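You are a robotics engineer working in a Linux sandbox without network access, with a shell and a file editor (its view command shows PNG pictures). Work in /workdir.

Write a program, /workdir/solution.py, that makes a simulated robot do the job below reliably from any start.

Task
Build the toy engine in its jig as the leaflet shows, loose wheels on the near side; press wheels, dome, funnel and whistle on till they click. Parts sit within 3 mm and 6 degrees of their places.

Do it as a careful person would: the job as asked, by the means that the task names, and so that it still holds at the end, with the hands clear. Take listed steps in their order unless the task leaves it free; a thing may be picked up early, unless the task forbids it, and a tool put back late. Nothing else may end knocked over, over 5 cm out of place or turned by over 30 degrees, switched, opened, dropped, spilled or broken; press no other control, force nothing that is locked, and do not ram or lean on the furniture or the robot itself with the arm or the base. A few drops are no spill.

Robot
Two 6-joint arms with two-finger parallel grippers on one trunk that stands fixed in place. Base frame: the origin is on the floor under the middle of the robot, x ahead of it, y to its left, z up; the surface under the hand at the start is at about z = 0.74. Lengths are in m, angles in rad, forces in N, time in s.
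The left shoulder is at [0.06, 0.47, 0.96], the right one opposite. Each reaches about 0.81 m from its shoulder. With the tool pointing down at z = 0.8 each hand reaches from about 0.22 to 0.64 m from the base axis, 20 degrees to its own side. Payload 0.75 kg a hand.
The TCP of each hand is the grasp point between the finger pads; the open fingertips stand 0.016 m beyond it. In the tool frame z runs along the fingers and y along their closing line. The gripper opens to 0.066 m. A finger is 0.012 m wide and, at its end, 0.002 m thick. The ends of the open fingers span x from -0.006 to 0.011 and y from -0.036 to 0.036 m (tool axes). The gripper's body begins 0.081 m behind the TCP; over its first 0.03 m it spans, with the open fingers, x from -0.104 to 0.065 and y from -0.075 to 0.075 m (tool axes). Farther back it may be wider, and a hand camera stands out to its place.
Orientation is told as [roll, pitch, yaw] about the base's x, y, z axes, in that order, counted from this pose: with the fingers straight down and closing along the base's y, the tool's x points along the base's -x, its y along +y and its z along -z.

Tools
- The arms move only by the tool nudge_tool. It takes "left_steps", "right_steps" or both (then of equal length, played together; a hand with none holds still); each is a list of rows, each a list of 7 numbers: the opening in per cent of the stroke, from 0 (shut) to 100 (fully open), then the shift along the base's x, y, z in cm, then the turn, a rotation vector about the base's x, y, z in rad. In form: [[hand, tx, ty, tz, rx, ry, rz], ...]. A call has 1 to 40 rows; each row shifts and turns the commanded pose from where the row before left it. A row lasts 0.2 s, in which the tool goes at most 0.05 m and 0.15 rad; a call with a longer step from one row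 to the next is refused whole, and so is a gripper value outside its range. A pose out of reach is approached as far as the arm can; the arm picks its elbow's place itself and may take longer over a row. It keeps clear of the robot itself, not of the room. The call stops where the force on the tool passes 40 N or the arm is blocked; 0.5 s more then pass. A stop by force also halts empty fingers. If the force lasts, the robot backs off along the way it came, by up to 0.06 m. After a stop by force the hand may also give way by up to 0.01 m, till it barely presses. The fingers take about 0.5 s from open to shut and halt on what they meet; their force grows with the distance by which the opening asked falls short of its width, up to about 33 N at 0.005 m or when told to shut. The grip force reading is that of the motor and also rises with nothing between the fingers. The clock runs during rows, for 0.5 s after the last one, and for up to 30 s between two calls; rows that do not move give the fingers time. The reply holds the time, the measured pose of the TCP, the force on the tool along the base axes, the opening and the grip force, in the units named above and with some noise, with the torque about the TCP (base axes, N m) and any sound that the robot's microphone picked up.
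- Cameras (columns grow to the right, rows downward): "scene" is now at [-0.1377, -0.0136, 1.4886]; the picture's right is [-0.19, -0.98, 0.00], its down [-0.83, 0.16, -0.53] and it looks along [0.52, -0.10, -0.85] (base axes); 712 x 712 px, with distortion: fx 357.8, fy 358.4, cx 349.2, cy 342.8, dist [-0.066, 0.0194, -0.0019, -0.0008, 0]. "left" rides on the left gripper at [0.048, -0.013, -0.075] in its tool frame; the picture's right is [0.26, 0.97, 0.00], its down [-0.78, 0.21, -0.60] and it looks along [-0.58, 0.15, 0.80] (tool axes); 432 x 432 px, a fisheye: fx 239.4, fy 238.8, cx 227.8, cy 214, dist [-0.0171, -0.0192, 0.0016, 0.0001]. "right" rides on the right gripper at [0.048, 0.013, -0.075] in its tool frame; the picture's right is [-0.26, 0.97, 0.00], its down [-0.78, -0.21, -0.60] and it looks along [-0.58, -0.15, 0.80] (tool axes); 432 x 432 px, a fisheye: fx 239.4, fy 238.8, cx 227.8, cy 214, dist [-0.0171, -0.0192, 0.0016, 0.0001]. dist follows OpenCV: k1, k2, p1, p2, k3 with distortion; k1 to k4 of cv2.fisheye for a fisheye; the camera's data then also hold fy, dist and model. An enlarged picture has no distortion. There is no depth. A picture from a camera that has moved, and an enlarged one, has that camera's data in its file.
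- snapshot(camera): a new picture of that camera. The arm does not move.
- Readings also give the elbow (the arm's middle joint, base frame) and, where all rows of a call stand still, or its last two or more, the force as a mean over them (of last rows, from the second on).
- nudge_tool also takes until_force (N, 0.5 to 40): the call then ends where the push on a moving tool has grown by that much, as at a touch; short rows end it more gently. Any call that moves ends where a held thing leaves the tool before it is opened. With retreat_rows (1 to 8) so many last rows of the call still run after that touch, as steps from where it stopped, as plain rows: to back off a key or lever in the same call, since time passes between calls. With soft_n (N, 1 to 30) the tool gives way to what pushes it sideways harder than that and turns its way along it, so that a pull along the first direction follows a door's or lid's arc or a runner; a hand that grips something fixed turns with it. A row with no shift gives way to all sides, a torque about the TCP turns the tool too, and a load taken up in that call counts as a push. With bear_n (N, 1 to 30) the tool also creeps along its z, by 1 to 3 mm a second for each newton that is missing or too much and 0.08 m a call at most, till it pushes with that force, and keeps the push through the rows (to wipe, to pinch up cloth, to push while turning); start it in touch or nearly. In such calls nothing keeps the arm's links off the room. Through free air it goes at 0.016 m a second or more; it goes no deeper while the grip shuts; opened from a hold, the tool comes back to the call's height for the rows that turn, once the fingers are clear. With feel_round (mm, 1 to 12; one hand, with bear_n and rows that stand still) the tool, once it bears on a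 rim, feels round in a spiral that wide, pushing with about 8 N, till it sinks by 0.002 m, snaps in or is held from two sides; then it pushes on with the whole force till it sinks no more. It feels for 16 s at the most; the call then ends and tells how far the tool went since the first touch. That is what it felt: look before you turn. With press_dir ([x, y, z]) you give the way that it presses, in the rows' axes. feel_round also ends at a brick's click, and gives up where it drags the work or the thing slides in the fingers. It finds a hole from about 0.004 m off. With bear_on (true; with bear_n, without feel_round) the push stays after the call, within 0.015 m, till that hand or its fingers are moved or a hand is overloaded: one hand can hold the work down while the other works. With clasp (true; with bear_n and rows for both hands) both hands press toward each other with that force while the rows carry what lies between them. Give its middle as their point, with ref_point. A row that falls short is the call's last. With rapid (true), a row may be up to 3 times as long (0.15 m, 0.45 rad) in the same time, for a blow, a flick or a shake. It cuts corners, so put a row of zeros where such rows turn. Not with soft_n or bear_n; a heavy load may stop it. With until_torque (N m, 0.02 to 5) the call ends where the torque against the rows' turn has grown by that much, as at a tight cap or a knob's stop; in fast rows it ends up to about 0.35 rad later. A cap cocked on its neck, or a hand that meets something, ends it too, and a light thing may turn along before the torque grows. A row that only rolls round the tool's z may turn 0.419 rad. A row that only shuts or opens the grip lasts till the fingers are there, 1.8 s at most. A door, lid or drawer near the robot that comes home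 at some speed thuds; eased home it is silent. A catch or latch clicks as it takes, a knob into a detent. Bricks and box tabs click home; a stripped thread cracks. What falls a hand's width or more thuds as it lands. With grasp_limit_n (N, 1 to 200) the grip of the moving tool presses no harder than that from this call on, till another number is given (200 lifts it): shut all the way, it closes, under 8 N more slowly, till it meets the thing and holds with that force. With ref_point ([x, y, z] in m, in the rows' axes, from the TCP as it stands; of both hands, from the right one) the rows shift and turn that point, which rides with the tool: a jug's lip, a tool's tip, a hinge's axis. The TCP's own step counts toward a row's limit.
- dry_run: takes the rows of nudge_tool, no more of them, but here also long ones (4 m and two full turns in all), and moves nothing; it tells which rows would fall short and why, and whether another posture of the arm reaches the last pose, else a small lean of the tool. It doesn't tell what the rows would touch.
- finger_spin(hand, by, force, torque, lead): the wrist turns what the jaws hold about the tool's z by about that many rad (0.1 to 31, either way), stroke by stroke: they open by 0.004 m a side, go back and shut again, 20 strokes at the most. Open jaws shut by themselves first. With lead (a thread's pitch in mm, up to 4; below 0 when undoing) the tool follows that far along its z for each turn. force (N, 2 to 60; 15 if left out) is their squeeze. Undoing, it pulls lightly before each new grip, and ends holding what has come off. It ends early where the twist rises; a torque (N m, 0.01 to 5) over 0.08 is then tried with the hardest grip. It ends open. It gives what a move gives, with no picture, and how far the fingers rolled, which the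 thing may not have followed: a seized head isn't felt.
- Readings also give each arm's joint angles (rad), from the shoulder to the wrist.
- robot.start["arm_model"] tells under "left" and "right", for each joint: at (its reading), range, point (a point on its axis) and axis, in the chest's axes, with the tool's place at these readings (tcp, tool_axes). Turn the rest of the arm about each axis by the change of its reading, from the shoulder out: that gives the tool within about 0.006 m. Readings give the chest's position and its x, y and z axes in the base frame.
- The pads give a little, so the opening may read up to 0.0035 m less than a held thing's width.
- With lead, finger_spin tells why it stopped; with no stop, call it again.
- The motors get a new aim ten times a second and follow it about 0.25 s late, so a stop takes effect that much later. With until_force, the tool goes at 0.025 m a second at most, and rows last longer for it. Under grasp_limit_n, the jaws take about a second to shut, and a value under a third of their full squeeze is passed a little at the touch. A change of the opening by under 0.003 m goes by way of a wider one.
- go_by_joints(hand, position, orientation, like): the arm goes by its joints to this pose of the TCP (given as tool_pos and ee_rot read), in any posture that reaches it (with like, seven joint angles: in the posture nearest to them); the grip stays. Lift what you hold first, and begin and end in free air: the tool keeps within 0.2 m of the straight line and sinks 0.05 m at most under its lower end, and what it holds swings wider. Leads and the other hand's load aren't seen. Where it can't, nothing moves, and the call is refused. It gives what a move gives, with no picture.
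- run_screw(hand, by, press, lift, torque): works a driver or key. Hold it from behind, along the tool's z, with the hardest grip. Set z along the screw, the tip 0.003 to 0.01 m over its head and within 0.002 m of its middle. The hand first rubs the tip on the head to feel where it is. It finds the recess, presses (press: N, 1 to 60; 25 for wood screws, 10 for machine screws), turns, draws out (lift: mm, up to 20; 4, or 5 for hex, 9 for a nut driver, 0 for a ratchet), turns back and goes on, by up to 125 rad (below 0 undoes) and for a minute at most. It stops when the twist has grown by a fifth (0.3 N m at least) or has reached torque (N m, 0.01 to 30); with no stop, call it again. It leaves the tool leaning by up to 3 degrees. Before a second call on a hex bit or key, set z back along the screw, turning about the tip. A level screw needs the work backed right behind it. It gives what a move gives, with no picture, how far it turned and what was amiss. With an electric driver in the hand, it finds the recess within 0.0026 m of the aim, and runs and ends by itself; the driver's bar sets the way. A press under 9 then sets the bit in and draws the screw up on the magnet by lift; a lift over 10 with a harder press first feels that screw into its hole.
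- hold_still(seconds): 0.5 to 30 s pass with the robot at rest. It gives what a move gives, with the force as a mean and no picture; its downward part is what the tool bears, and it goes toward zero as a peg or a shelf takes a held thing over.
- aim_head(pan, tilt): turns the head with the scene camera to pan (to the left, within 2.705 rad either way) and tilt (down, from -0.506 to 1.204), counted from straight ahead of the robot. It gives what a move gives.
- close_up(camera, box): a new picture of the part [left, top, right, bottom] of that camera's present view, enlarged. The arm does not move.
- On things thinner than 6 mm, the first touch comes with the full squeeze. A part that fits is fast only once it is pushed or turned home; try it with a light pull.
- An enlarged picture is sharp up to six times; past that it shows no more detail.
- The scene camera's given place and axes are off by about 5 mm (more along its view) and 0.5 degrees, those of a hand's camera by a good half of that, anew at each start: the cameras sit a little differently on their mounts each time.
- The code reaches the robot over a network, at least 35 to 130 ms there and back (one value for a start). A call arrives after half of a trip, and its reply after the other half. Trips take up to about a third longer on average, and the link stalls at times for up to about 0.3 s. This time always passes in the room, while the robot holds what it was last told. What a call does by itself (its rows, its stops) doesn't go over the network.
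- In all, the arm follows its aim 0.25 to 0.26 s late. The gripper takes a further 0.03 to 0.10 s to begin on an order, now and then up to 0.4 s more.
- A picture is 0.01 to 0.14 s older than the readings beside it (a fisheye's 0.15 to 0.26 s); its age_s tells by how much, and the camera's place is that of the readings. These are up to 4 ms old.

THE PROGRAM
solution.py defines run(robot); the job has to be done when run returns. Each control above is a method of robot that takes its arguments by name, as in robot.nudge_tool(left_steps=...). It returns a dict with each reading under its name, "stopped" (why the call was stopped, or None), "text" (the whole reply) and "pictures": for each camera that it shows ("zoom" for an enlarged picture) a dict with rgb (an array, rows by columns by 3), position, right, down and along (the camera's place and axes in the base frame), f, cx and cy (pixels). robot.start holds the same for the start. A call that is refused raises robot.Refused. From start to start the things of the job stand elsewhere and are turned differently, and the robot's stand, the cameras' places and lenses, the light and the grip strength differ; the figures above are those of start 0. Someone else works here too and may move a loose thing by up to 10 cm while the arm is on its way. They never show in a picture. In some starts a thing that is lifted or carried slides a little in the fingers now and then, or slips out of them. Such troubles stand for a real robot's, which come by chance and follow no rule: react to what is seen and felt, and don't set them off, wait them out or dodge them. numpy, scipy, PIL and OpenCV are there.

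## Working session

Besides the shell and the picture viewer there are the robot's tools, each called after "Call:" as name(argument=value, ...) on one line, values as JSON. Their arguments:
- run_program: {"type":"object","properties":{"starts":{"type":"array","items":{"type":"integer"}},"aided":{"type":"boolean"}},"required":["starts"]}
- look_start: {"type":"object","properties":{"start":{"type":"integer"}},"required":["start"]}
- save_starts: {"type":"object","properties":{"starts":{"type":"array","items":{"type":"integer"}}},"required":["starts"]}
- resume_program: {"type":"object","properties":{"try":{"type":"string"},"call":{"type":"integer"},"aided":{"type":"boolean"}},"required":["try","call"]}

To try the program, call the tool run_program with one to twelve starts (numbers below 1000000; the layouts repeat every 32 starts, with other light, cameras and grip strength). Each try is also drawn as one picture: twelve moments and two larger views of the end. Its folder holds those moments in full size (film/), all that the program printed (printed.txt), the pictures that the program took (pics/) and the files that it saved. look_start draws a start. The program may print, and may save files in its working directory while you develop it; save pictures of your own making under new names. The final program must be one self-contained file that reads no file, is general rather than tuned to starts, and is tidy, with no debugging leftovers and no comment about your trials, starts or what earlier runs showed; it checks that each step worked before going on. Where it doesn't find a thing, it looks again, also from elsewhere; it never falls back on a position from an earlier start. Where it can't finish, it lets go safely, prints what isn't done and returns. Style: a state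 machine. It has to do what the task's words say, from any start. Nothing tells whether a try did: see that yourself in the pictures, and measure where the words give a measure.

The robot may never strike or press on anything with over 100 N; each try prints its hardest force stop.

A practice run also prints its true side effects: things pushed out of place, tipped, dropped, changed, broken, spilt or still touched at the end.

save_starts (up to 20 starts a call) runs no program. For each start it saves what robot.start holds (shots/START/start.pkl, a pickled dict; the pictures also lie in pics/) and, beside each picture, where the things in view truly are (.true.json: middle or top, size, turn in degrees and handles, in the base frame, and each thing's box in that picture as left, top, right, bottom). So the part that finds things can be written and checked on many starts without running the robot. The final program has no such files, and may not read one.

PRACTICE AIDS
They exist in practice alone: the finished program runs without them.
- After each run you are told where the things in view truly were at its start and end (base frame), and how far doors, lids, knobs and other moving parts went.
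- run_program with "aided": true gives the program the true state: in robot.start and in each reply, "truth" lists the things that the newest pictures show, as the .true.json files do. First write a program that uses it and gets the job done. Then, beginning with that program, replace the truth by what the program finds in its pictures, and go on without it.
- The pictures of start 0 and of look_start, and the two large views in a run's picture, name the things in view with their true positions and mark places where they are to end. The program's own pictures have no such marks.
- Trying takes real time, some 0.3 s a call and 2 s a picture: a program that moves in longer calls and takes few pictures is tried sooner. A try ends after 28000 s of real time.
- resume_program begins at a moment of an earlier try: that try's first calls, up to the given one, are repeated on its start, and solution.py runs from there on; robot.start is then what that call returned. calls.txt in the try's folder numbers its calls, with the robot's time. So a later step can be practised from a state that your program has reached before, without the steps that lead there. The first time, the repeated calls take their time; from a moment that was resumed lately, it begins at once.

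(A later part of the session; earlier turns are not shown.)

```bash
cd /workdir; cat src/h_eyes.py src/d_vision.py
```

```text
# ----------------------------------------------------------------------------- seeing

class Bore:
    """A wheel seen so closely that it hides everything but what shows through its hole."""

    colour, margin = "wood", 0.0

    def __init__(self, place):
        self.pose = place

    def hides(self, eye, points, skin=0):
        eye, points = apply(inv(self.pose), eye), apply(inv(self.pose), points)
        crossings = [eye + (points - eye) * ((depth - eye[2]) / (points - eye)[:, 2:]).clip(0, 1) for depth in (0.7 * MM, 11.3 * MM)]
        return np.linalg.norm(np.array(crossings)[..., :2], axis=-1).max(0) > 4.15 * MM


class Eyes:
    """Keeps the world up to date with the head camera and the hands' cameras."""

    def __init__(self, link, world):
        self.link, self.world, self.mats = link, world, {hand: [] for hand in HANDS}

    def head_view(self):
        view = View(self.link.call("snapshot", camera="scene")["pictures"]["scene"])
        view.balance(self.world.mat_points())
        return view

    def enlarged(self, camera, whole, point, radius):
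        """A camera's enlarged view of a ball about a point."""
        half = np.clip(whole.focal[0] * radius / norm(point - whole.eye), 36, whole.size.min() / 2)
        u, v = whole.project(point).clip(half, whole.size - half)
        box = [int(u - half), int(v - half), int(u + half), int(v + half)]
        view = View(self.link.call("close_up", camera=camera, box=box)["pictures"]["zoom"])
        view.pose, view.mat, view.fingers = whole.pose @ inv(whole.given) @ view.pose, whole.mat, whole.fingers
        if camera == "scene":
            view.balance(self.world.mat_points(), whole.mat)
        return view

    def find_jig(self):
        """Finds the jig where the head looks, and the leaflet behind it. Tells whether the jig was there."""
        world, ahead = self.world, 0.7 * self.link.readings["head pan, tilt"][0]
        world.jig = pose((0.48, ahead, TABLE))
        whole = self.head_view()
        for offset in (0, 0.08, -0.08, 0.18, -0.18):
            world.jig = pose((0.48, ahead + offset, TABLE))
            world.jig = Match([whole], world.engine(), [], world.jig[:3, 3], spread_of((0.05, 0.05, 0), (0, 0, 0.03))).motion @ world.jig
            close = self.enlarged("scene", whole, world.jig[:3, 3] + Z * 0.05, 0.19)
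            match = Match([close], world.engine(), [], world.jig[:3, 3], spread_of((0.005, 0.005, 0), (0, 0, 0.02)))
            if match.score > 0.6:
                world.jig = match.motion @ world.jig
                break
        else:
            return False
        guesses = [shifted(world.jig, np.array([x, y, 0])) for x in (0.2, 0.3) for y in (-0.07, 0.07)]
        matches = [(Match([whole], [Body(LEAFLET, guess, "white")], world.engine(), guess[:3, 3],
                          spread_of((0.04, 0.04, 0), (0, 0, 0.15))), guess) for guess in guesses]
        match, guess = max(matches, key=lambda pair: pair[0].score)
        world.leaflet = match.motion @ guess
        return True

    def survey(self, fallen):
        """Checks each loose part with the head camera, and looks for those that are not where they were."""
        world, whole, jig = self.world, self.head_view(), self.world.jig[:3, 3]
        doubtful = self.review(whole) if fallen else []
        views = [self.enlarged("scene", whole, np.array([x, jig[1] + y, TABLE]), radius)
                 for x, radius in ((0.63, 0.25), (0.36, 0.26)) for y in (0, 0.38, -0.38)]
        ground = Ground(views, jig[:2] - (0.245, 0.62), jig[:2] + (0.37, 0.62), world.fixtures() + world.engine())
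        unseen = [thing for thing in world.loose_things() if ground.hidden(thing)]
        gone = [thing for thing in world.loose_things() if thing not in unseen and not ground.confirms(thing, world.bodies(thing))]
        world.things = [thing for thing in world.things if thing not in gone + unseen]
        ground.cover(world.loose())
        for thing in ground.find(world.missing() + [thing.kind for thing in doubtful], world.bodies(), fallen, world.believes):
            thing.relays = max([other.relays for other in gone if other.kind is thing.kind], default=0)
            if not any(other.kind is thing.kind and norm(other.middle - thing.middle) < 0.025 for other in unseen):
                world.things.append(thing)
        for thing in doubtful:
            if world.surplus(thing.kind):
                world.things.remove(thing)
        for thing in unseen:
            if thing.kind in world.missing() and all(norm(thing.middle - other.middle) > 0.02 for other in world.things):
                world.things.append(thing)

    def engine_view(self, whole):
        """The head camera's enlarged view of the engine, laid onto the jig."""
        world = self.world
        view = self.enlarged("scene", whole, world.jig[:3, 3] + Z * 0.07, 0.15)
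        match = Match([view], world.engine()[:1], world.engine()[1:] + world.loose(), world.jig[:3, 3] + Z * 0.04, spread_of(4 * MM, 0.008))
        if match.score > 0.5:
            view.pose = inv(match.motion) @ view.pose
        return view

    def review(self, whole):
        """Drops the parts that are not home and no longer show on the engine. Gives the others, least clearly seen first."""
        world, view = self.world, self.engine_view(whole)
        scores = {thing: self.sight_seated(view, thing) for thing in world.unsecured()
                  if not (thing.kind is AXLE and world.in_line(WHEEL, thing.step))}
        world.things = [thing for thing in world.things if scores.get(thing, 1)]
        return sorted(filter(scores.get, scores), key=scores.get)

    def sight_lost(self, step):
        """Sees whether a part that is nowhere on the table has fallen into its place."""
        thing = Thing(step.kind, self.world.jig @ step.place, step)
        if self.sight_seated(self.engine_view(self.head_view()), thing):
            self.world.things.append(thing)

    def hand_view(self, arm):
        self.link.call("hold_still", seconds=0.5)
        arm.read()
        view = View(self.link.call("snapshot", camera=arm.hand)["pictures"][arm.hand])
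        view.ride(arm)
        if len(self.mats[arm.hand]) < 7:
            view.balance(self.world.mat_points())
            self.mats[arm.hand].append(view.mat)
        view.balance(self.world.mat_points(), np.median(self.mats[arm.hand], 0))
        return view

    def sight_engine(self, arm, view, without=None):
        """Matches the engine and learns from it. Gives the motion from where it is believed to be to where it is seen."""
        doubt = 2 * arm.calibration.camera_doubt(arm.hand, arm.q) + np.diag(np.repeat([0.8 * MM, 0.003], 3) ** 2)
        match = Match([view], self.world.engine(without), view.fingers + self.world.loose() + (without.bodies if without else []),
                      view.eye, np.linalg.cholesky(doubt))
        if match.score < 0.55 or match.count < 40:
            return None
        seen = inv(match.motion) @ view.pose
        arm.calibration.add_sighting(arm.hand, arm.q, seen, match.covariance)
        view.ride(arm)
        return view.pose @ inv(seen)

    @staticmethod
    def sight_fingers(arm, view):
        """Learns the camera's mount from how it sees the fingers."""
        view.pose = arm.calibration.mount(arm.hand)
        match = Match([view], finger_bodies(np.eye(4), arm.gap), [], view.eye, spread_of(3 * MM, 0.005))
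        if match.score > 0.6:
            arm.calibration.add_mount(arm.hand, inv(match.motion) @ view.pose, match.covariance)

    def locate(self, view, thing, spread, least=0.62, farthest=np.inf):
        """Matches a part where it is believed to be. Tells how well it shows there; zero if it does not."""
        match = Match([view], thing.bodies, view.fingers + self.world.bodies(thing), thing.middle, spread)
        if match.score < least or match.count < 12 or np.abs(match.amounts).max() > farthest:
            return 0.0
        thing.pose = match.motion @ thing.pose
        return match.score

    def sight_seated(self, view, thing):
        """Matches a part on the engine, in its place or short of it. Tells how well it shows."""
        if thing.kind is AXLE:
            return self.sight_axle(view, thing, 0.55 if view.fisheye else 0.68)
        place, entry = self.world.jig @ thing.step.place, self.world.jig[:3, :3] @ thing.step.entry
        spreads = [(2, 0.6, 0.8)] if thing.kind is WHEEL else [(1.3, 0.8, 1.5), (1.3, 0.8, 7)]
        seen = first(self.locate(view, thing, spread_of(np.array(spread) * MM, 0), 0.6, farthest=3.5) for spread in spreads)
        thing.pose = shifted(thing.pose, np.cross(entry, np.cross(entry, thing.middle - apply(place, thing.kind.middle))))
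        return seen or 0.0

    def locate_loose(self, arm, view, thing, shift, turn):
        height = np.sqrt(arm.calibration.camera_doubt(arm.hand, arm.q)[2, 2] + (0.5 * MM) ** 2)
        return self.locate(view, thing, thing.doubt(shift, height, turn))

    def search(self, view, point, radius, kinds, fallen, without=None):
        """The parts of some kinds that a hand's view shows about a point, beside those that are known."""
        known = view.fingers + self.world.bodies(without)
        return Ground([view], point[:2] - radius, point[:2] + radius, known).find(kinds, known, fallen, self.world.believes)

    def sight_held(self, view, load):
        """Matches the part in the fingers, as it was taken or as it has slid since. Tells whether it was there."""
        tool, kind = load.arm.tool, load.thing.kind
        place = tool @ inv(load.taken)

        def match(slide, swing, tilt):
            spread = np.kron(np.eye(2), tool[:3, :3]) @ spread_of((slide, 0.4 * MM, slide), (tilt, swing, tilt))
            if kind is AXLE:
                spread[:3] -= 0.9 * np.outer(place[:3, 2], place[:3, 2]) @ spread[:3]
            return Match([view], kind.bodies(place), view.fingers + self.world.bodies(load.thing),
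                         apply(tool, (PAD_MIDDLE, 0, FINGERTIP - 3 * MM)), spread, plain=kind is AXLE)

        least, steady = 0.45 if kind is AXLE else 0.6, match(0.5 * MM, 0.008, 0.005)
        slid = max((match(*sizes) for sizes in ((1.5 * MM, 0.03, 0.015), (5 * MM, 0.2, 0.02))),
                   key=lambda option: option.score) if steady.score < 0.85 else steady
        best = slid if slid.score > (steady.score + 0.15 if steady.score > least else least + 0.05) else steady
        if best.score > (least if kind is AXLE or best is not steady else 0.8):
            load.hold = inv(best.motion @ place) @ tool
            load.taken = load.taken if best is steady else load.hold
        return best.score > least

    def sight_axle(self, view, axle, least):
        """Matches an axle's shaft in its slot, where it tips over the chassis' far edge. Tells how well it shows."""
        motions = np.array([[0.6 * MM, 0, 0, 0, 0, 0], [0.7 * MM, 0, 0, 0, 0.045, 0], [0, 0.4 * MM, 0, 0, 0, 0],
                            [0, 0, 0, 0, 0, 0.01], [0, 0, 0.2 * MM, 0, 0, 0]]).T
        match = Match([view], axle.bodies[1:], view.fingers + self.world.bodies(axle),
                      apply(self.world.jig, (0.02, axle.step.y, 0.028)), np.kron(np.eye(2), self.world.jig[:3, :3]) @ motions, plain=True)
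        if match.score < least:
            return 0.0
        axle.pose = match.motion @ axle.pose
        return match.score

    def sight_through_wheel(self, load, axle, doubts):
        """Matches the held wheel's hole and the axle's end that shows in it. Tells whether that end was there."""
        view = self.enlarged(load.arm.hand, self.hand_view(load.arm), apply(load.place, WHEEL.middle), 0.013)
        hole = Match([view], [Body(WHEEL_FACE, load.place, "red")], [], load.place[:3, 3], spread_of(0.6 * MM, 0), plain=True)
        if hole.score > 0.5:
            load.hold = inv(hole.motion @ load.place) @ load.arm.tool
        x, y, depth = apply(inv(load.place) @ axle.pose, Z * AXLE.height)
        place = shifted(axle.pose, load.place[:3, :3] @ (-x, -y, 0) * (depth > 0))
        end = Match([view], AXLE.bodies(place)[1:], [Bore(load.place)], apply(place, Z * AXLE.height),
                    np.kron(np.eye(2), self.world.jig[:3, :3]) @ spread_of(np.array(doubts) * MM, 0), plain=True)
        if end.score > 0.4:
            axle.pose = end.motion @ place
        return end.score > 0.4


# ----------------------------------------------------------------------------- pictures

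# The colours of each material from shade to glare, in a picture whose mat has the colour MAT.
MAT = np.array([100.0, 110.0, 106.0])
PALETTE = {
    "mat": [(46, 52, 48), (62, 70, 65), (82, 90, 86), (94, 107, 106), (110, 117, 112), (111, 126, 126), (132, 146, 144)],
    "wood": [(84, 62, 36), (120, 94, 60), (131, 114, 86), (173, 143, 108), (165, 150, 122), (206, 193, 167), (235, 225, 205)],
    "walnut": [(28, 16, 6), (46, 26, 5), (86, 55, 28), (95, 67, 46), (104, 80, 66), (139, 125, 124), (185, 182, 188)],
    "red": [(60, 10, 3), (96, 18, 5), (173, 52, 36), (163, 67, 59), (170, 100, 96), (168, 122, 124)],
    "yellow": [(80, 62, 4), (133, 108, 3), (198, 166, 27), (206, 176, 66), (179, 161, 86)],
    "green": [(6, 36, 10), (14, 59, 15), (30, 90, 42), (66, 130, 83), (114, 162, 136)],
    "blue": [(2, 26, 64), (16, 52, 93), (43, 99, 176), (102, 139, 202), (74, 96, 125)],
    "white": [(156, 164, 170), (175, 195, 207), (210, 213, 218), (235, 244, 251)],
    "black": [(6, 9, 10), (16, 14, 9), (21, 18, 25), (41, 37, 41), (49, 48, 55), (83, 87, 97), (120, 124, 138)],
}
COLOURS = list(PALETTE)


def tone(rgb):
    """Colour coordinates in which shade counts for little."""
    total = rgb.sum(-1) + 45
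    return np.stack([(rgb[..., 0] - rgb[..., 1]) / total, (rgb[..., 1] - rgb[..., 2]) / total,
                     0.075 * np.log(total)], -1).astype(np.float32)


def colour_table():
    """The chance of each material for every colour on a grid of 64 levels a channel. Walnut in glare looks white."""
    levels = np.arange(64) ** 2 / 11.0
    colours = np.stack(np.meshgrid(levels, levels, levels, indexing="ij"), -1).reshape(-1, 3)
    gaps = np.stack([cKDTree(tone(np.concatenate([np.linspace(a, b, 12) for a, b in zip(ramp, ramp[1:])]))).query(tone(colours))[0]
                     for ramp in PALETTE.values()])
    weights = np.exp((gaps.min(0) - gaps) / (0.004 + 1.0 / (colours.sum(1) + 45)))
    chances, glaring = weights / weights.sum(0), np.ix_([COLOURS.index("walnut"), COLOURS.index("white")], colours.sum(1) > 520)
    chances[glaring] = chances[glaring].sum(0)
    return chances.astype(np.float32)


COLOUR_TABLE = colour_table()


class View:
    """A picture with its lens and the pose at which its camera is believed to be."""

    def __init__(self, picture):
        left, _, right = np.linalg.svd(np.c_[picture["right"], picture["down"], picture["along"]])
        self.pose = self.given = pose(picture["position"], left @ right)
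        self.image = cv2.GaussianBlur(np.asarray(picture["rgb"], np.float32), (0, 0), 0.7)
        self.size = np.array(self.image.shape[1::-1])
        self.focal = np.array([picture["f"], picture.get("fy", picture["f"])])
        self.centre = np.array([picture["cx"], picture["cy"]])
        self.fisheye = picture.get("model") == "fisheye"
        self.dist = np.asarray(picture.get("dist", np.zeros(5)), float)
        self.mat, self.codes, self.chances, self.fingers = MAT, None, {}, []

    def ride(self, arm):
        """Takes the camera's pose, and the fingers in front of it, from an arm."""
        self.pose, self.fingers = arm.calibration.camera(arm.hand, arm.q)[0], finger_bodies(arm.tool, arm.gap)

    @property
    def eye(self):
        return self.pose[:3, 3]

    def project(self, points):
        x, y, z = np.moveaxis((np.asarray(points) - self.eye) @ self.pose[:3, :3], -1, 0)
        k = self.dist
        if self.fisheye:
            across = np.maximum(np.hypot(x, y), 1e-9)
            angle = np.arctan2(across, z)
            scale = angle * np.polyval([k[3], k[2], k[1], k[0], 1], np.minimum(angle, 1.5) ** 2) / across
            return np.stack([x * scale, y * scale], -1) * self.focal + self.centre
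        a, b = x / np.maximum(z, 1e-3), y / np.maximum(z, 1e-3)
        r2 = a * a + b * b
        scale = 1 + k[0] * r2 + k[1] * r2 * r2
        return np.stack([a * scale + 2 * k[2] * a * b + k[3] * (r2 + 2 * a * a),
                         b * scale + k[2] * (r2 + 2 * b * b) + 2 * k[3] * a * b], -1) * self.focal + self.centre

    def shows(self, pixels, margin=4):
        inside = ((pixels > margin) & (pixels < self.size - 1 - margin)).all(-1)
        if self.fisheye:
            inside &= np.linalg.norm(pixels - self.centre, axis=-1) < 0.93 * self.focal[0]
        return inside

    def balance(self, points, guess=None):
        """Takes the colour of the mat from points that mostly lie on it: the commonest one there, or what is like a guess."""
        pixels = self.project(points)
        colours = sample(self.image, pixels[self.shows(pixels)])
        colours = colours[colours.sum(1) > 90]
        if len(colours) > 30:
            tones, every = tone(colours) * (1, 1, 0.35), len(colours) // 300 + 1
            guess = colours[(cdist(tones[::every], tones) < 0.012).sum(1).argmax() * every] if guess is None else guess
            colours = colours[np.linalg.norm(tones - tone(guess) * (1, 1, 0.35), axis=1) < 0.025]
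        self.mat = np.median(colours, 0) if len(colours) > 30 else MAT if guess is None else guess
        self.codes, self.chances = None, {}

    def chance(self, colour, blur=0.0):
        """For each pixel, the chance that it shows this material."""
        if self.codes is None:
            levels = np.sqrt(self.image * (11 * MAT / self.mat).astype(np.float32)).round().clip(0, 63).astype(np.int32)
            self.codes = (levels[..., 0] * 64 + levels[..., 1]) * 64 + levels[..., 2]
        if (colour, blur) not in self.chances:
            self.chances[colour, blur] = (cv2.GaussianBlur(self.chance(colour), (0, 0), blur) if blur
                                          else COLOUR_TABLE[COLOURS.index(colour)][self.codes])
        return self.chances[colour, blur]


def sample(image, pixels):
    """Reads an image between its pixels."""
    count = int(np.prod(pixels.shape[:-1]))
    flat = np.zeros((-(-max(count, 1) // 1024) * 1024, 2), np.float32)
    flat[:count] = pixels.reshape(-1, 2)
    values = cv2.remap(image, flat.reshape(-1, 1024, 2), None, cv2.INTER_LINEAR, borderMode=cv2.BORDER_REPLICATE)
    return values.reshape((-1,) + image.shape[2:])[:count].reshape(pixels.shape[:-1] + image.shape[2:])


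class Outline:
    """The points on the edges of some bodies that a view should show."""

    def __init__(self, view, bodies, hiders, moved, spacing=4.0):
        self.view = view
        eye = apply(inv(moved), view.eye)
        points, tangents, outward, rim, colours = (np.concatenate(column) for column in
                                                   zip(*(self.trace(body, eye, moved, spacing) for body in bodies)))
        keep = view.shows(view.project(apply(moved, points)))
        for body in bodies:
            keep[keep] = ~body.hides(eye, points[keep])
        for body in hiders:
            keep[keep] = ~body.hides(view.eye, apply(moved, points[keep]), skin=0.1 * MM - body.margin)
        points, tangents, outward, rim, colours = (column[keep] for column in (points, tangents, outward, rim, colours))
        beside = points + outward * (2.5 / view.focal[0]) * np.linalg.norm(points - eye, axis=1, keepdims=True)
        beyond = eye + unit(beside - eye) * 1.5
        for body, start, ends in [(b, eye, beyond) for b in bodies] + [(b, view.eye, apply(moved, beyond)) for b in hiders]:
            alike = rim & (colours == COLOURS.index(body.colour))
            if alike.any():
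                rim[alike] = ~body.hides(start, ends[alike], skin=0)
        self.points, self.tangents, self.outward, self.rim, self.colours = points, tangents, outward, rim, colours

    def trace(self, body, eye, moved, spacing):
        """Points, directions and outward sides of the body's edges; rims are where it ends in the picture."""
        shape, turn = body.shape, body.pose[:3, :3]
        sight = apply(inv(body.pose), eye) - shape.ends.mean(1)
        facing = np.einsum("ekj,ej->ek", shape.normals, sight) > 0
        rim = (facing[:, 0] != facing[:, 1]) & (shape.kinds != VALLEY)
        edges = np.flatnonzero(rim | (facing.all(1) & (shape.kinds != SMOOTH)))
        ends = apply(body.pose, shape.ends[edges])
        lengths = np.linalg.norm(np.diff(self.view.project(apply(moved, ends)), axis=1)[:, 0], axis=1)
        total = np.r_[0, np.cumsum(np.minimum(lengths, 600))]
        marks = np.arange(spacing / 2, total[-1], spacing)
        which = np.searchsorted(total, marks) - 1
        share = ((marks - total[which]) / np.diff(total)[which])[:, None]
        points = ends[which, 0] * (1 - share) + ends[which, 1] * share
        tangents = unit(ends[which, 1] - ends[which, 0])
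        outward = unit(np.cross(tangents, eye - points))
        outward *= np.where((outward * (shape.normals[edges[which]].sum(1) @ turn.T)).sum(1) < 0, -1, 1)[:, None]
        return points, tangents, outward, rim[edges[which]], np.full(len(points), COLOURS.index(body.colour))

    def linearise(self, moved, pivot, spread):
        """Pixels, outward normals, and how the pixels move with each column of the spread."""
        points, turn = apply(moved, self.points), moved[:3, :3]
        pixels = self.view.project(points)
        slopes = np.stack([self.view.project(points + 1e-5 * axis) - pixels for axis in (X, Y, Z)], -1) / 1e-5
        along = unit(np.einsum("nij,nj->ni", slopes, self.tangents @ turn.T))
        normals = np.c_[along[:, 1], -along[:, 0]]
        normals *= np.sign(np.einsum("ni,nij,nj->n", normals, slopes, self.outward @ turn.T))[:, None]
        speeds = spread[:3].T[None] + np.cross(spread[3:].T[None], (points - apply(moved, pivot))[:, None])
        return pixels, normals, np.einsum("nij,nkj->nik", slopes, speeds)

    def own_colour(self, pixels, blur=0.0, among=slice(None)):
        """The chance, at some pixels for each point, of that point's own material."""
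        colours, out = self.colours[among], np.zeros(pixels.shape[:-1], np.float32)
        for colour in np.unique(colours):
            out[colours == colour] = sample(self.view.chance(COLOURS[colour], blur), pixels[colours == colour])
        return out

    def contrast(self, pixels, normals, blur, among):
        """How well the two sides of each point differ: by its material on a rim, else by any colour."""
        inner, outer = pixels - normals * (1.5 + blur), pixels + normals * (1.5 + blur)
        if self.rim[among].all():
            return self.own_colour(inner, blur, among) - self.own_colour(outer, blur, among)
        step = np.linalg.norm(sample(self.view.image, pixels - normals * 1.2) - sample(self.view.image, pixels + normals * 1.2), axis=-1)
        return step / (step + 12)

    def edges(self, pixels, normals, reach):
        """Where edges of the picture cross each normal, and how well each suits the point."""
        steps = np.arange(-reach - 3, reach + 3.1, 0.5)
        line = pixels[:, None] + normals[:, None] * steps[:, None]
        along = np.c_[-normals[:, 1], normals[:, 0]][:, None] * 1.5
        values = sum(sample(self.view.image, line + k * along) for k in (-1, 0, 1)) * (MAT / self.view.mat / 3)
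        slope = np.linalg.norm(values[:, 6:-4] - values[:, 4:-6], axis=2)
        before, here, after = slope[:, :-2], slope[:, 1:-1], slope[:, 2:]
        peak = (here > before) & (here >= after) & (here > 2.5)
        offsets = steps[6:-6] + np.where(peak, 0.25 * (before - after) / np.minimum(before - 2 * here + after, -1e-6), 0)
        own = self.own_colour(line)
        inside, outside = np.maximum(own[:, :-12], own[:, 3:-9]), np.minimum(own[:, 12:], own[:, 9:-3])
        suits = np.where(self.rim[:, None], 0.1 + 0.9 * (0.25 + 0.75 * inside) * (1 - outside),
                         0.1 + 0.4 * np.maximum(inside, outside))
        return offsets, np.where(peak, here / (here + 8), 0) * suits


class Match:
    """The rigid motion that lays the outlines of some bodies onto what the views show.

    The columns of spread are the likely motions about the pivot, one standard deviation each.
    Rims lead the match, unless it is plain: then all edges count, as for wood in front of wood."""

    def __init__(self, views, bodies, hiders, pivot, spread, plain=False):
        self.views, self.bodies, self.hiders, self.plain = views, bodies, hiders, plain
        self.pivot, self.spread = np.asarray(pivot, float), spread
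        self.amounts = np.zeros(spread.shape[1])
        self.information = np.eye(spread.shape[1])
        self.score, self.count = 0.0, 0
        outlines = self.outlines()
        if sum(self.leading(outline).sum() for outline in outlines) >= 8:
            if self.search(outlines):
                outlines = self.outlines()
            self.refine(outlines, 7, (1.5, 1.2) if plain else (3.0, 2.5, 2.0, 1.5))
            self.refine(self.outlines(), 4, (1.5, 1.2, 1.0, 0.8, 0.8))

    @property
    def motion(self):
        return motion(self.spread @ self.amounts, self.pivot)

    @property
    def covariance(self):
        return self.spread @ np.linalg.inv(self.information) @ self.spread.T

    def outlines(self):
        return [Outline(view, self.bodies, self.hiders, self.motion, 2.0 if self.plain else 4.0) for view in self.views]

    def leading(self, outline):
        return outline.rim | self.plain

    def search(self, outlines):
        """Tries many motions against the blurred colours, narrowing in on the best."""
        random, size = np.random.default_rng(0), len(self.amounts)
        doubt, searched = np.eye(size), False
        for _ in range(9):
            parts = []
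            for outline in outlines:
                rims = np.flatnonzero(self.leading(outline))
                rims = rims[::len(rims) // 160 + 1]
                parts.append([outline, rims] + [column[rims] for column in outline.linearise(self.motion, self.pivot, self.spread)])
            width = np.median(np.concatenate([np.linalg.norm(part[4] @ doubt, axis=(1, 2)) for part in parts]))
            if width < (0.8 if self.plain else 2.0):
                break
            blur = float(2 ** np.clip(np.floor(np.log2(width / 3)), 0, 3))
            tries = random.standard_normal((900, size)) @ doubt.T * 1.2
            merit = -0.004 * ((self.amounts + tries) ** 2).sum(1)
            for outline, rims, pixels, normals, speeds in parts:
                contrast = outline.contrast(pixels[:, None] + np.einsum("nik,tk->nti", speeds, tries), normals[:, None], blur, rims)
                merit += contrast.sum(0) / sum(len(part[1]) for part in parts)
            best = tries[np.argsort(-merit)[:25]]
            centre = best[:8].mean(0)
            doubt = np.linalg.cholesky((best - centre).T @ (best - centre) / len(best) + 0.04 * doubt @ doubt.T)
            self.amounts, searched = self.amounts + centre, True
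        return searched

    def refine(self, outlines, reach, widths):
        """Draws the outline to the nearest suitable edges, with a narrowing tolerance in pixels."""
        rows = []
        for outline in outlines:
            pixels, normals, speeds = outline.linearise(self.motion, self.pivot, self.spread)
            rows.append((np.einsum("ni,nik->nk", normals, speeds), *outline.edges(pixels, normals, reach), self.leading(outline)))
        slopes, offsets, strengths, rim = (np.concatenate(column) for column in zip(*rows))
        if not rim.any():
            return
        start = self.amounts
        for width in widths:
            misses = offsets - (slopes @ (self.amounts - start))[:, None]
            pulls = strengths * np.exp(-0.5 * (misses / width) ** 2)
            total = pulls.sum(1)
            weights = total / (total + 0.12) * np.where(rim, 1, 0.6)
            trust = weights / (0.5 * width) ** 2 / max(1, weights.sum() / 60)
            self.information = slopes.T @ (slopes * trust[:, None]) + np.eye(len(start))
            pull = slopes.T @ (trust * (pulls * misses).sum(1) / (total + 1e-9)) - self.amounts
            self.amounts = self.amounts + np.linalg.solve(self.information, pull)
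        found = (strengths * np.exp(-0.5 * (misses / 1.2) ** 2)).max(1)
        self.score, self.count = float(np.minimum(found[rim] / 0.35, 1).mean()), int(rim.sum())


def spread_of(shift, turn):
    """Likely motions from standard deviations along and about the axes; zero rules a motion out."""
    sizes = np.r_[np.broadcast_to(shift, 3), np.broadcast_to(turn, 3)]
    return np.diag(sizes)[:, sizes > 0]
```

```bash
cd /workdir; cat src/e_arm.py src/f_world.py
```

```text
# ----------------------------------------------------------------------------- arms

SHOULDERS = {"left": np.array([0.06, 0.47, 0.96]), "right": np.array([0.06, -0.47, 0.96])}
UPPER_ARM, CRANK, FOREARM, HAND_LENGTH = 0.30586, 0.1961, 0.2999, 0.1998
JOINT_RANGE = np.array([(-1.75, 1.75), (-1.7, 1.21), (0.2, 3.0), (-2.2, 2.2), (0.13, 2.17), (-3.0, 3.0)]).T
JOINT_SIGNS = {"left": np.array([-1, 1, 1, -1, 1, -1]), "right": np.ones(6)}
COMPLIANCE = np.array([2.9, 2.9, 2.1, 4.0, 4.0, 4.0]) * 1e-3
REVERSAL_DOUBTS = np.array([3.0, 0.7, 1.5, 5.0, 5.0, 5.0]) * 1e-3
DOWN = np.diag([-1.0, 1.0, -1.0])
CAMERA_MOUNTS = {hand: pose((0.0481, -side * 0.0127, -0.0745), rot(Z * -side * 0.2588) @ rot(Y * -0.6395) @ rot(Z * np.pi / 2))
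                 for hand, side in zip(HANDS, (1, -1))}


def about_y(angle):
    c, s = np.cos(angle), np.sin(angle)
    return np.array([[c, 0, s], [0, 1, 0], [-s, 0, c]])


def about_z(angle):
    c, s = np.cos(angle), np.sin(angle)
    return np.array([[c, -s, 0], [s, c, 0], [0, 0, 1]])


def links(hand, q):
    """The tool's pose, and a point on each joint's axis with its direction."""
    waist = about_z(q[0])
    forearm = waist @ about_y(q[1] + q[2])
    rolled = forearm @ about_z(q[3])
    tool = rolled @ about_y(q[4]) @ about_z(q[5])
    shoulder = SHOULDERS[hand]
    elbow = shoulder + waist @ about_y(q[1] + CRANK)[:, 2] * UPPER_ARM
    wrist = elbow + forearm[:, 2] * FOREARM
    return (pose(wrist + tool[:, 2] * HAND_LENGTH, tool), np.array([shoulder, shoulder, elbow, elbow, wrist, wrist]),
            np.array([Z, waist[:, 1], waist[:, 1], forearm[:, 2], rolled[:, 1], tool[:, 2]]))


def forward(hand, q):
    return links(hand, q)[0]


def inverse(hand, tools):
    """The joint angles for tool poses, with the elbow up and the wrist unflipped; NaN out of reach."""
    x, y, z = np.moveaxis(tools[..., :3, 3] - tools[..., :3, 2] * HAND_LENGTH - SHOULDERS[hand], -1, 0)
    cosine = (x * x + y * y + z * z - UPPER_ARM ** 2 - FOREARM ** 2) / (2 * UPPER_ARM * FOREARM)
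    waist, bend = np.arctan2(y, x), np.arccos(np.where(np.abs(cosine) < 1, cosine, np.nan))
    lean = np.arctan2(np.hypot(x, y), z) - np.arctan2(FOREARM * np.sin(bend), UPPER_ARM + FOREARM * cosine)
    c, s, cp, sp = np.cos(waist), np.sin(waist), np.cos(lean + bend), np.sin(lean + bend)
    forearm = np.array([[c * cp, s * cp, -sp], [-s, c, 0 * c], [c * sp, s * sp, cp]])
    m = np.einsum("ij...,...jk->ik...", forearm, tools[..., :3, :3])
    return np.stack([waist, lean - CRANK, bend + CRANK, np.arctan2(m[1, 2], m[0, 2]),
                     np.arccos(m[2, 2].clip(-1, 1)), np.arctan2(m[2, 1], -m[2, 0])], -1)


def jacobian(hand, q, point=(0, 0, 0)):
    """How a point of the tool shifts and turns with each joint."""
    tool, points, axes = links(hand, q)
    return np.c_[np.cross(axes, apply(tool, point) - points), axes].T


def sag_and_friction(hand, q):
    """How far each joint hangs past its aim, and how far it trails its aim when it turns."""
    tool, points, axes = links(hand, q)
    centres = np.array([(points[1] + points[2]) / 2, (points[2] + points[4]) / 2, points[4] + 0.08 * tool[:3, 2]])
    weights = np.array([[0, 0, 0], [7.8, 5.9, 8.8], [0, 5.9, 8.8], [0, 0, 8.8], [0, 0, 8.8], [0, 0, 0]])
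    torques = np.einsum("jm,jmk,jk->j", weights, np.cross(centres - points[:, None], -Z), axes)
    return (torques * COMPLIANCE,
            np.array([2.3, 1.2, 4.5, 2.8, 2.5, 3.5]) * 1e-3 + np.abs(torques) * (0, 1.6e-3, 0, 0, 0, 0))


class Calibration:
    """How the hands and their cameras truly lie, as learnt from pictures of the jig and the fingers.

    The world is the frame in which the jig stands where the head camera put it. The unknowns are
    the robot's place in it and, for each arm, its foot, its joints' offsets and its camera's mount."""

    DOUBTS = np.r_[0.01, 0.01, 0.001, 0.001, 0.001, 0.01,
                   np.tile(np.r_[[0.001] * 6, 0.014, 0.012, 0.014, 0.04, 0.03, 0.03, 0.002, 0.002, 0.0035, [0.004] * 3], 2)]
    NOISE = np.diag([0.25 * MM] * 3 + [0.0012] * 3) ** 2

    def __init__(self, pivot):
        self.pivot, self.sightings, self.mounts = pivot, [], []
        self.errors, self.covariance = np.zeros(len(self.DOUBTS)), np.diag(self.DOUBTS ** 2)

    @staticmethod
    def columns(hand, group):
        first = 6 + 18 * HANDS.index(hand) + 6 * ("foot", "joints", "mount").index(group)
        return slice(first, first + 6)

    def base(self, hand):
        return motion(self.errors[:6] + self.errors[self.columns(hand, "foot")], self.pivot)

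    def mount(self, hand):
        return stepped(CAMERA_MOUNTS[hand], self.errors[self.columns(hand, "mount")])

    def tool(self, hand, q):
        return self.base(hand) @ forward(hand, q + self.errors[self.columns(hand, "joints")])

    def joints(self, hand, tools):
        return inverse(hand, inv(self.base(hand)) @ tools) - self.errors[self.columns(hand, "joints")]

    def camera(self, hand, q):
        """The camera's pose, and how it shifts and turns with each unknown."""
        tool, points, axes = links(hand, q + self.errors[self.columns(hand, "joints")])
        camera, turn = tool @ self.mount(hand), tool[:3, :3]
        slopes = np.zeros((6, len(self.errors)))
        slopes[:, :6] = np.eye(6)
        slopes[:3, 3:6] = np.cross(np.eye(3), camera[:3, 3] - self.pivot).T
        slopes[:, self.columns(hand, "foot")] = slopes[:, :6]
        slopes[:, self.columns(hand, "joints")] = np.c_[np.cross(axes, camera[:3, 3] - points), axes].T
        slopes[:, self.columns(hand, "mount")] = np.kron(np.eye(2), turn)
        return self.base(hand) @ camera, slopes

    def camera_doubt(self, hand, q):
        slopes = self.camera(hand, q)[1]
        return slopes @ self.covariance @ slopes.T + self.NOISE

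    def add_sighting(self, hand, q, camera, covariance):
        self.sightings.append((hand, q, camera, np.linalg.inv(covariance + self.NOISE)))
        self.solve()

    def add_mount(self, hand, mount, covariance):
        self.mounts.append((hand, mount, np.linalg.inv(covariance + self.NOISE * 2)))
        self.solve()

    def solve(self):
        """Least squares over all that was seen; what disagrees with the rest counts for less."""
        for attempt in range(3):
            rows = []
            for hand, q, seen, trust in self.sightings:
                camera, slopes = self.camera(hand, q)
                rows.append((slopes, difference(seen, camera), trust))
            for hand, seen, trust in self.mounts:
                rows.append((np.eye(len(self.errors))[self.columns(hand, "mount")], difference(seen, self.mount(hand)), trust))
            information = np.diag(self.DOUBTS ** -2.0)
            pull = -information @ self.errors
            for slopes, miss, trust in rows:
                extra = slopes @ self.covariance @ slopes.T
                weight = 1 / (1 + miss @ np.linalg.solve(np.linalg.inv(trust) + extra, miss) / 30)
                information = information + weight * slopes.T @ trust @ slopes
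                pull = pull + weight * slopes.T @ trust @ miss
            self.errors = self.errors + np.linalg.solve(information, pull)
        self.covariance = np.linalg.inv(information)


class Trouble(Exception):
    """A step did not work."""


class Link:
    """The robot, with its latest readings and the sounds heard since they were last asked for."""

    def __init__(self, robot):
        self.robot, self.readings, self.sounds = robot, dict(robot.start), []

    def call(self, control, **arguments):
        try:
            reply = getattr(self.robot, control)(**arguments)
        except self.robot.Refused as refusal:
            raise Trouble(f"{control} was refused: {refusal}") from refusal
        self.readings.update(reply)
        self.sounds += [line for line in reply["text"].splitlines() if line.startswith("heard")]
        return reply

    def clicked(self):
        sounds, self.sounds = self.sounds, []
        return any(word in sound for sound in sounds for word in ("snap", "click"))


def tolerance(x, y, z, turn):
    """Tolerances from millimetres along the axes and an angle about each."""
    return np.array([x * MM, y * MM, z * MM, turn, turn, turn])


class Arm:
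    """Moves one hand along true poses in the world, making up for its joints' sag and friction.

    goal is where the joints are being steered to, and aim is what the motors are told for that."""

    def __init__(self, link, hand, calibration):
        self.link, self.hand, self.calibration = link, hand, calibration
        self.opening, self.sides = FULL_GAP, np.zeros(6)
        self.read()
        self.anchor()

    def read(self):
        """Takes the joints' angles from their own coarse readings and from the finer pose of the tool."""
        readings = self.link.readings
        angles = np.array(readings[self.hand + "_joint angles"])[[0, 1, 3, 4, 5, 6]] * JOINT_SIGNS[self.hand]
        roll, pitch, yaw = readings[self.hand + "_ee_rot"]
        tool = pose(readings[self.hand + "_tool_pos"], about_z(yaw) @ about_y(pitch) @ rot(X * roll) @ DOWN)
        weights = np.repeat([6.0, 0.5], 3)
        rows = np.r_[jacobian(self.hand, angles) * weights[:, None], np.eye(6)]
        miss = np.r_[difference(tool, forward(self.hand, angles)) * weights, np.zeros(6)]
        self.q = angles + np.linalg.lstsq(rows, miss, rcond=None)[0]
        self.gap = readings[self.hand + "_finger_gap"]

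    def anchor(self):
        """Infers the motors' aim from where the joints have come to rest in free air."""
        sag, friction = sag_and_friction(self.hand, self.q)
        self.goal, self.aim = self.q, self.q - sag + self.sides * friction

    @property
    def tool(self):
        return self.calibration.tool(self.hand, self.q)

    def reach(self, tools):
        """The joint angles for tool poses; NaN where they are out of range."""
        q = self.calibration.joints(self.hand, tools)
        return np.where(((q > JOINT_RANGE[0]) & (q < JOINT_RANGE[1])).all(-1, keepdims=True), q, np.nan)

    def follow(self, path, **options):
        """Goes through the joint angles of a path, a row each."""
        if not np.isfinite(path).all():
            raise Trouble(f"a pose is out of the {self.hand} arm's reach")
        rows = []
        for q in path:
            turning = ((q - self.goal) * self.sides > 0) | (np.abs(q - self.goal) > 0.001)
            self.sides, self.goal = np.where(turning, np.sign(q - self.goal), self.sides), np.where(turning, q, self.goal)
            sag, friction = sag_and_friction(self.hand, self.goal)
            before, self.aim = self.aim, self.goal - sag + self.sides * friction
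            step = difference(forward(self.hand, self.aim), forward(self.hand, before))
            rows.append([100 * float(np.clip(self.opening / FULL_GAP, 0, 1))] + (step * (100, 100, 100, 1, 1, 1)).tolist())
        for first_row in range(0, len(rows), 40):
            reply = self.link.call("nudge_tool", **{self.hand + "_steps": rows[first_row:first_row + 40]}, **options)
            self.read()
            if reply["stopped"]:
                self.sides = np.zeros(6)
                self.anchor()
                raise Trouble(f"the {self.hand} arm was stopped: {reply['stopped']}")

    def swing(self, goal):
        """Moves through free air, straight through the joints' angles, easing in and out."""
        self.anchor()
        path = np.linspace(self.q, goal, 17)
        poses = [forward(self.hand, q) for q in path]
        steps = np.array([difference(b, a) for a, b in zip(poses, poses[1:])])
        rows = np.r_[0, np.cumsum(np.linalg.norm(steps / np.repeat([0.032, 0.11], 3), axis=1))]
        marks = np.r_[0.4, np.arange(1.2, rows[-1] - 1.0, 1.0), rows[-1] - np.array([1.0, 0.4, 0.1, 0])]
        marks = np.unique(marks.clip(min(0.1, rows[-1]), rows[-1]))
        self.follow(np.stack([np.interp(marks, rows, column) for column in path.T], 1))

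    def glide(self, target, stride=0.015):
        """Takes the tool straight to a pose through free air, easing in at the end."""
        self.anchor()
        step = difference(target, self.tool)
        count = int(np.ceil(max(norm(step[:3]) / stride, norm(step[3:]) / 0.08, 1e-6)))
        shares = np.arange(1, count + 1) / count if count < 3 else np.r_[np.arange(1, count), count - 0.3, count] / count
        self.follow(self.calibration.joints(self.hand, np.array([stepped(self.tool, step * share) for share in shares])), soft_n=30)

    def shift(self, vector, stride=0.015):
        self.glide(shifted(self.tool, vector), stride)

    def miss(self, target, point):
        """How far a point of the tool has to shift, and the tool to turn, to get to the target."""
        return difference(target @ pose(point), self.tool @ pose(point))

    def steer(self, miss, point, tolerances, onward=np.zeros(3)):
        """Takes away a miss while going onward. A joint that has to turn back for the miss is used the least."""
        slopes = jacobian(self.hand, self.q, point)
        stride, scaled, doubts = np.linalg.solve(slopes, np.r_[onward, 0, 0, 0]), slopes / tolerances[:, None], np.full(6, 0.008)
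        for _ in range(2):
            step = stride + np.linalg.solve(scaled.T @ scaled + np.diag(doubts ** -2.0), scaled.T @ (miss / tolerances))
            doubts = np.where((step * self.sides < 0) & (np.abs(stride) < 0.002), REVERSAL_DOUBTS, 0.008)
        self.follow(np.linspace(self.goal, self.goal + step, 2 + int(norm(onward) / 0.005))[1:], soft_n=30)

    def lag(self, point):
        """How far a point of the tool is from where it is being steered to."""
        return self.miss(self.calibration.tool(self.hand, self.goal), point)[:3]

    def settle(self, target, tolerances, point=np.zeros(3), tries=6):
        """Corrects the tool's pose till each part of its miss is within the tolerances."""
        for _ in range(tries):
            miss = self.miss(target, point)
            excess = np.abs(miss / tolerances).max()
            if excess < 1:
                return
            if norm(self.lag(point)) > 8 * MM:
                raise Trouble(f"something holds the {self.hand} hand up")
            self.steer(miss, point, tolerances * 0.5 / max(1, excess / 2))

    def advance(self, target, point, way, end, stride, patience, gain=0.7):
        """Goes along a way till the target is no farther than end. Tells whether nothing held the tool up.

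        It steers back to the line by a share of its miss; while something slows the tool, just its goal is kept on the line.
        It gives up once the tool has fallen behind by patience, which presses with about a newton a millimetre."""
        behind, miss, lag = 0.0, self.miss(target, point), self.lag(point)
        while (left := miss[:3] @ way) > end + 0.4 * MM:
            onward, aside = min(stride, max(left - end, 1 * MM)), miss if behind < 1 * MM else np.r_[miss[:3] - lag, 0, 0, 0]
            self.steer((aside - np.r_[way * (aside[:3] @ way), 0, 0, 0]) * gain, point, tolerance(0.3, 0.3, 0.3, 0.004), way * onward)
            miss, lag = self.miss(target, point), self.lag(point)
            lost = onward - (left - miss[:3] @ way)
            behind = behind + lost if lost > 0.3 * onward else 0.0
            if behind > (patience if lag @ way > 0.7 * patience else 3 * patience) or norm(np.cross(lag, way)) > 7 * MM:
                return False
        return True

    def bear(self, force, point):
        """Loads the joints so that a point of the tool presses with a force on what it rests against."""
        goal = self.q + COMPLIANCE * (jacobian(self.hand, self.q, point)[:3].T @ force)
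        self.follow(np.linspace(self.goal, goal, 4)[1:], soft_n=30)

    def rub(self, point, stroke):
        """Slides a point of the tool to and fro while it bears on a rim. Tells whether it has sunk in."""
        level = apply(self.tool, point)[2]
        self.bear(-Z * 3.5, point)
        for side in [1] * 3 + [-1] * 6 + [1] * 7:
            self.steer(np.zeros(6), point, tolerance(1, 1, 1, 0.01), stroke * side)
            if apply(self.tool, point)[2] < level - 1.3 * MM:
                self.relax()
                return True
        return False

    def relax(self):
        self.bear(np.zeros(3), np.zeros(3))

    def set_gap(self, opening, grip=200):
        self.opening = opening
        self.follow([self.goal] * 4, grasp_limit_n=grip)


# ----------------------------------------------------------------------------- the table

class Thing:
    """One part, where it is believed to be.

    On the engine it has the step that put it there, and it is home once it has clicked or is known to be right down.
    An axle is astray once it has been pushed back in its slot. A part that is doubted does not count as found."""

    def __init__(self, kind, place, step=None):
        self.kind, self.pose, self.step, self.relays, self.presses = kind, place, step, 0, 0
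        self.home = self.astray = self.doubted = False

    @property
    def bodies(self):
        return self.kind.bodies(self.pose)

    @property
    def middle(self):
        return apply(self.pose, self.kind.middle)

    @property
    def upright(self):
        return (abs(self.pose[2, 2]) if self.kind.flips else self.pose[2, 2]) > 0.95

    @property
    def propped(self):
        """Whether it lies as it only can when it leans on something."""
        ups = (self.pose @ self.kind.symmetries)[:, 2, :3]
        return max((ups @ rest[2, :3]).max() for rest in self.kind.rests) < (0.99 if self.kind.round else 0.998)

    def doubt(self, shift, height, turn):
        """Its likely motions on the table; one that leans may also tilt."""
        tilt = turn * self.propped
        return spread_of((shift, shift, max(height, 0.01 * tilt)), (tilt, tilt, 0 if self.kind.round and self.upright and not tilt else turn))


class World:
    """The jig, the leaflet and the parts that have been found. Ghosts are finds that a closer look has not borne out."""

    def __init__(self):
        self.jig, self.leaflet, self.things, self.ghosts = None, None, [], []

    def fixtures(self):
        leaflet = [] if self.leaflet is None else [Body(LEAFLET, self.leaflet, "white")]
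        return [Body(STAND, np.eye(4), "black")] + leaflet

    def engine(self, without=None):
        return [Body(JIG, self.jig, "wood")] + [body for thing in self.things if thing.step and thing is not without
                                                for body in thing.bodies]

    def engine_before(self, step):
        """The engine as it will stand when a step's turn has come."""
        return [Body(JIG, self.jig, "wood")] + [body for done in STEPS[:STEPS.index(step)] for body in done.kind.bodies(self.jig @ done.place)]

    def part_of(self, step):
        return next((thing for thing in self.things if thing.step is step), None)

    def in_line(self, kind, step):
        """The part of a kind that is on the engine in line with a step's place."""
        return first(thing for thing in self.things if thing.kind is kind and thing.step and thing.step.y == step.y)

    @property
    def next_step(self):
        return next(filter(self.lacks, STEPS), None)

    def lacks(self, step):
        return self.part_of(step) is None

    def loose_things(self):
        return [thing for thing in self.things if not thing.step]

    def unsecured(self):
        """The parts on the engine that are not home yet, axles last."""
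        return sorted((thing for thing in self.things if thing.step and not thing.home), key=lambda thing: (thing.kind is AXLE, abs(thing.step.y)))

    def loose(self, without=None):
        return [body for thing in self.loose_things() if thing is not without for body in thing.bodies]

    def bodies(self, without=None):
        return self.fixtures() + self.engine(without) + self.loose(without)

    def missing(self):
        """The kinds of the parts that have not been found, one entry a part."""
        return list((Counter(step.kind for step in STEPS) - Counter(thing.kind for thing in self.things if not thing.doubted)).elements())

    def surplus(self, kind):
        return sum(thing.kind is kind for thing in self.things) > sum(step.kind is kind for step in STEPS)

    def believes(self, thing):
        """Whether a find is within the arms' reach, and not where the like of it has proved false twice."""
        return (min(norm((thing.middle - shoulder)[:2]) for shoulder in SHOULDERS.values()) < 0.775
                and sum(ghost.kind is thing.kind and norm(ghost.middle - thing.middle) < 0.015 for ghost in self.ghosts) < 2)

    def mat_points(self):
        return self.jig[:3, 3] + np.mgrid[-0.2:0.2:0.008, -0.55:0.55:0.008, 0:1].reshape(3, -1).T


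class Ground:
    """Views from one eye, laid flat on a stretch of the table, in which parts are found by their colours."""

    STEP = 1.5 * MM

    def __init__(self, views, low, high, known):
        self.views, self.eye, self.low = views, views[0].eye, np.asarray(low, float)
        rows, columns = np.mgrid[low[0]:high[0]:self.STEP, low[1]:high[1]:self.STEP]
        grid = np.stack([rows, columns, np.full(rows.shape, TABLE)], -1)
        self.open = np.zeros(rows.shape, np.uint8)
        self.chances = {colour: np.zeros(rows.shape, np.float32) for colour in COLOURS[1:]}
        for view in views:
            pixels = view.project(grid)
            fresh = view.shows(pixels, 2) & (self.open == 0)
            self.open[fresh] = 1
            for colour, chance in self.chances.items():
                chance[fresh] = sample(view.chance(colour), pixels[fresh])
        self.guesses = {}
        self.cover(known)

    def cells(self, points):
        """The column and row on which the eye sees each point."""
        drop = np.maximum(self.eye[2] - points[:, 2:], 0.01)
        return ((self.eye + (points - self.eye) * (self.eye[2] - TABLE) / drop)[:, :2] - self.low)[:, ::-1] / self.STEP

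    def paint(self, canvas, body, value, origin=(0, 0)):
        for corners in body.shape.corners:
            outline = cv2.convexHull(((self.cells(apply(body.pose, corners)) - origin) * 8).round().astype(np.int32))
            cv2.fillConvexPoly(canvas, outline, value, shift=3)

    def cover(self, bodies):
        """Leaves out what these bodies hide."""
        hidden = np.zeros_like(self.open)
        for body in bodies:
            self.paint(hidden, body, 1)
        self.open &= 1 - cv2.dilate(hidden, np.ones((3, 3), np.uint8))

    def hidden(self, thing):
        """Whether most of a part would not show."""
        mask = np.zeros_like(self.open)
        for body in thing.bodies:
            self.paint(mask, body, 1)
        return (mask & self.open).sum() <= 0.5 * mask.sum()

    def patches(self, colour):
        mask = cv2.morphologyEx((self.chances[colour] > 0.5) * self.open, cv2.MORPH_OPEN, np.ones((3, 3), np.uint8))
        return [tuple(stats) for stats in cv2.connectedComponentsWithStats(mask)[2][1:] if 35 < stats[4] < 30000]

    def fit(self, kind, place, patch):
        """Slides the part's silhouette over a patch. Gives the area explained, its share of the whole, and the pose."""
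        cells = self.cells(apply(place, kind.corners))
        origin = np.floor(cells.min(0)) - 4
        labels = np.zeros((np.ceil(cells.max(0)) + 5 - origin).astype(int)[::-1], np.uint8)
        for label, body in enumerate(kind.bodies(place), 1):
            self.paint(labels, body, label, origin)
        around = cv2.dilate(labels, np.ones((7, 7), np.uint8)).astype(bool) & (labels == 0)
        margin = np.maximum(np.array(labels.shape[::-1]) - patch[2:4], 0) + 5
        corner, size = np.array(patch[:2]) - margin, np.array(patch[2:4]) + 2 * margin

        def window(image):
            return cv2.warpAffine(image, np.c_[np.eye(2), -corner], tuple(map(int, size)), flags=cv2.INTER_NEAREST)

        def slide(image, template):
            return cv2.matchTemplate(image, template.astype(np.float32), cv2.TM_CCORR)

        seen = window(self.open).astype(np.float32)
        gain = -slide(seen * window(self.chances[kind.colour]), around)
        for label, (_, colour) in enumerate(kind.pieces, 1):
            gain += slide(seen * (1.7 * window(self.chances[colour]) - 0.7), labels == label)
        _, best, _, at = cv2.minMaxLoc(gain)
        share = best / max(slide(seen, labels > 0)[at[::-1]], 0.5 * np.count_nonzero(labels))
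        nearer = 1 - kind.height / 2 / (self.eye[2] - TABLE)
        return best, share, shifted(place, np.r_[(corner + at - origin)[::-1] * self.STEP * nearer, 0])

    def guess(self, kind, patch, fallen):
        """The best fit to a patch for each way that the part can lie, the best first; standing is likelier."""
        if (kind, patch, fallen) not in self.guesses:
            centre = np.r_[self.low + (np.array(patch[:2]) + np.array(patch[2:4]) / 2)[::-1] * self.STEP, TABLE]
            centre[:2] += (self.eye - centre)[:2] * kind.height / 2 / (self.eye[2] - TABLE)
            count = 6 if kind is CAB else 30 if kind is PLATE else 12
            upright, fits = [0] if kind.round else np.arange(count) * 2 * np.pi / kind.turns / count, []
            for k, lie in enumerate(kind.lies if fallen else kind.lies[:1]):
                places = [pose(centre, rot(Z * yaw)) @ lie for yaw in (np.arange(24) * np.pi / 12 if k else upright)]
                area, share, place = self.fit(kind, max((self.fit(kind, place, patch) for place in places), key=lambda fit: fit[0])[2], patch)
                fits.append((area * (0.9 if k else 1), share, place))
            self.guesses[kind, patch, fallen] = sorted(fits, key=lambda fit: -fit[0])
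        return self.guesses[kind, patch, fallen]

    def match(self, thing, hiders):
        views = [view for view in self.views if view.shows(view.project(thing.middle), -20)]
        return Match(views or self.views, thing.bodies, hiders, thing.middle, thing.doubt(3 * MM, 0, 0.1))

    def confirms(self, thing, hiders):
        """Whether a part still lies where it was."""
        match = self.match(thing, hiders)
        return match.score > 0.62 and np.abs(match.amounts).max() < 2.5

    def find(self, kinds, hiders, fallen, believes):
        """The parts of these kinds that show, best explained first, each confirmed by its edges."""
        kinds, found, refused = list(kinds), [], set()
        while True:
            guesses = [(*self.guess(kind, patch, fallen)[0][:2], kind, patch) for kind in dict.fromkeys(kinds)
                       for patch in self.patches(kind.colour) if (kind, patch) not in refused]
            guesses = [guess for guess in guesses if guess[1] > 0.3]
            if not guesses:
                return found
            most, _, kind, patch = max(guesses, key=lambda guess: guess[0] * guess[1])
            things = [Thing(kind, place) for area, _, place in self.guess(kind, patch, fallen) if area > 0.6 * most]
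            matches = [(self.match(thing, hiders + [body for other in found for body in other.bodies]), thing) for thing in things]
            match, thing = max(matches, key=lambda pair: pair[0].score + 0.06 * pair[1].upright - 0.06 * pair[1].propped)
            if match.score < 0.62 or not believes(thing):
                refused.add((kind, patch))
                continue
            thing.pose = match.motion @ thing.pose
            found.append(thing)
            kinds.remove(kind)
            self.cover(thing.bodies)
```

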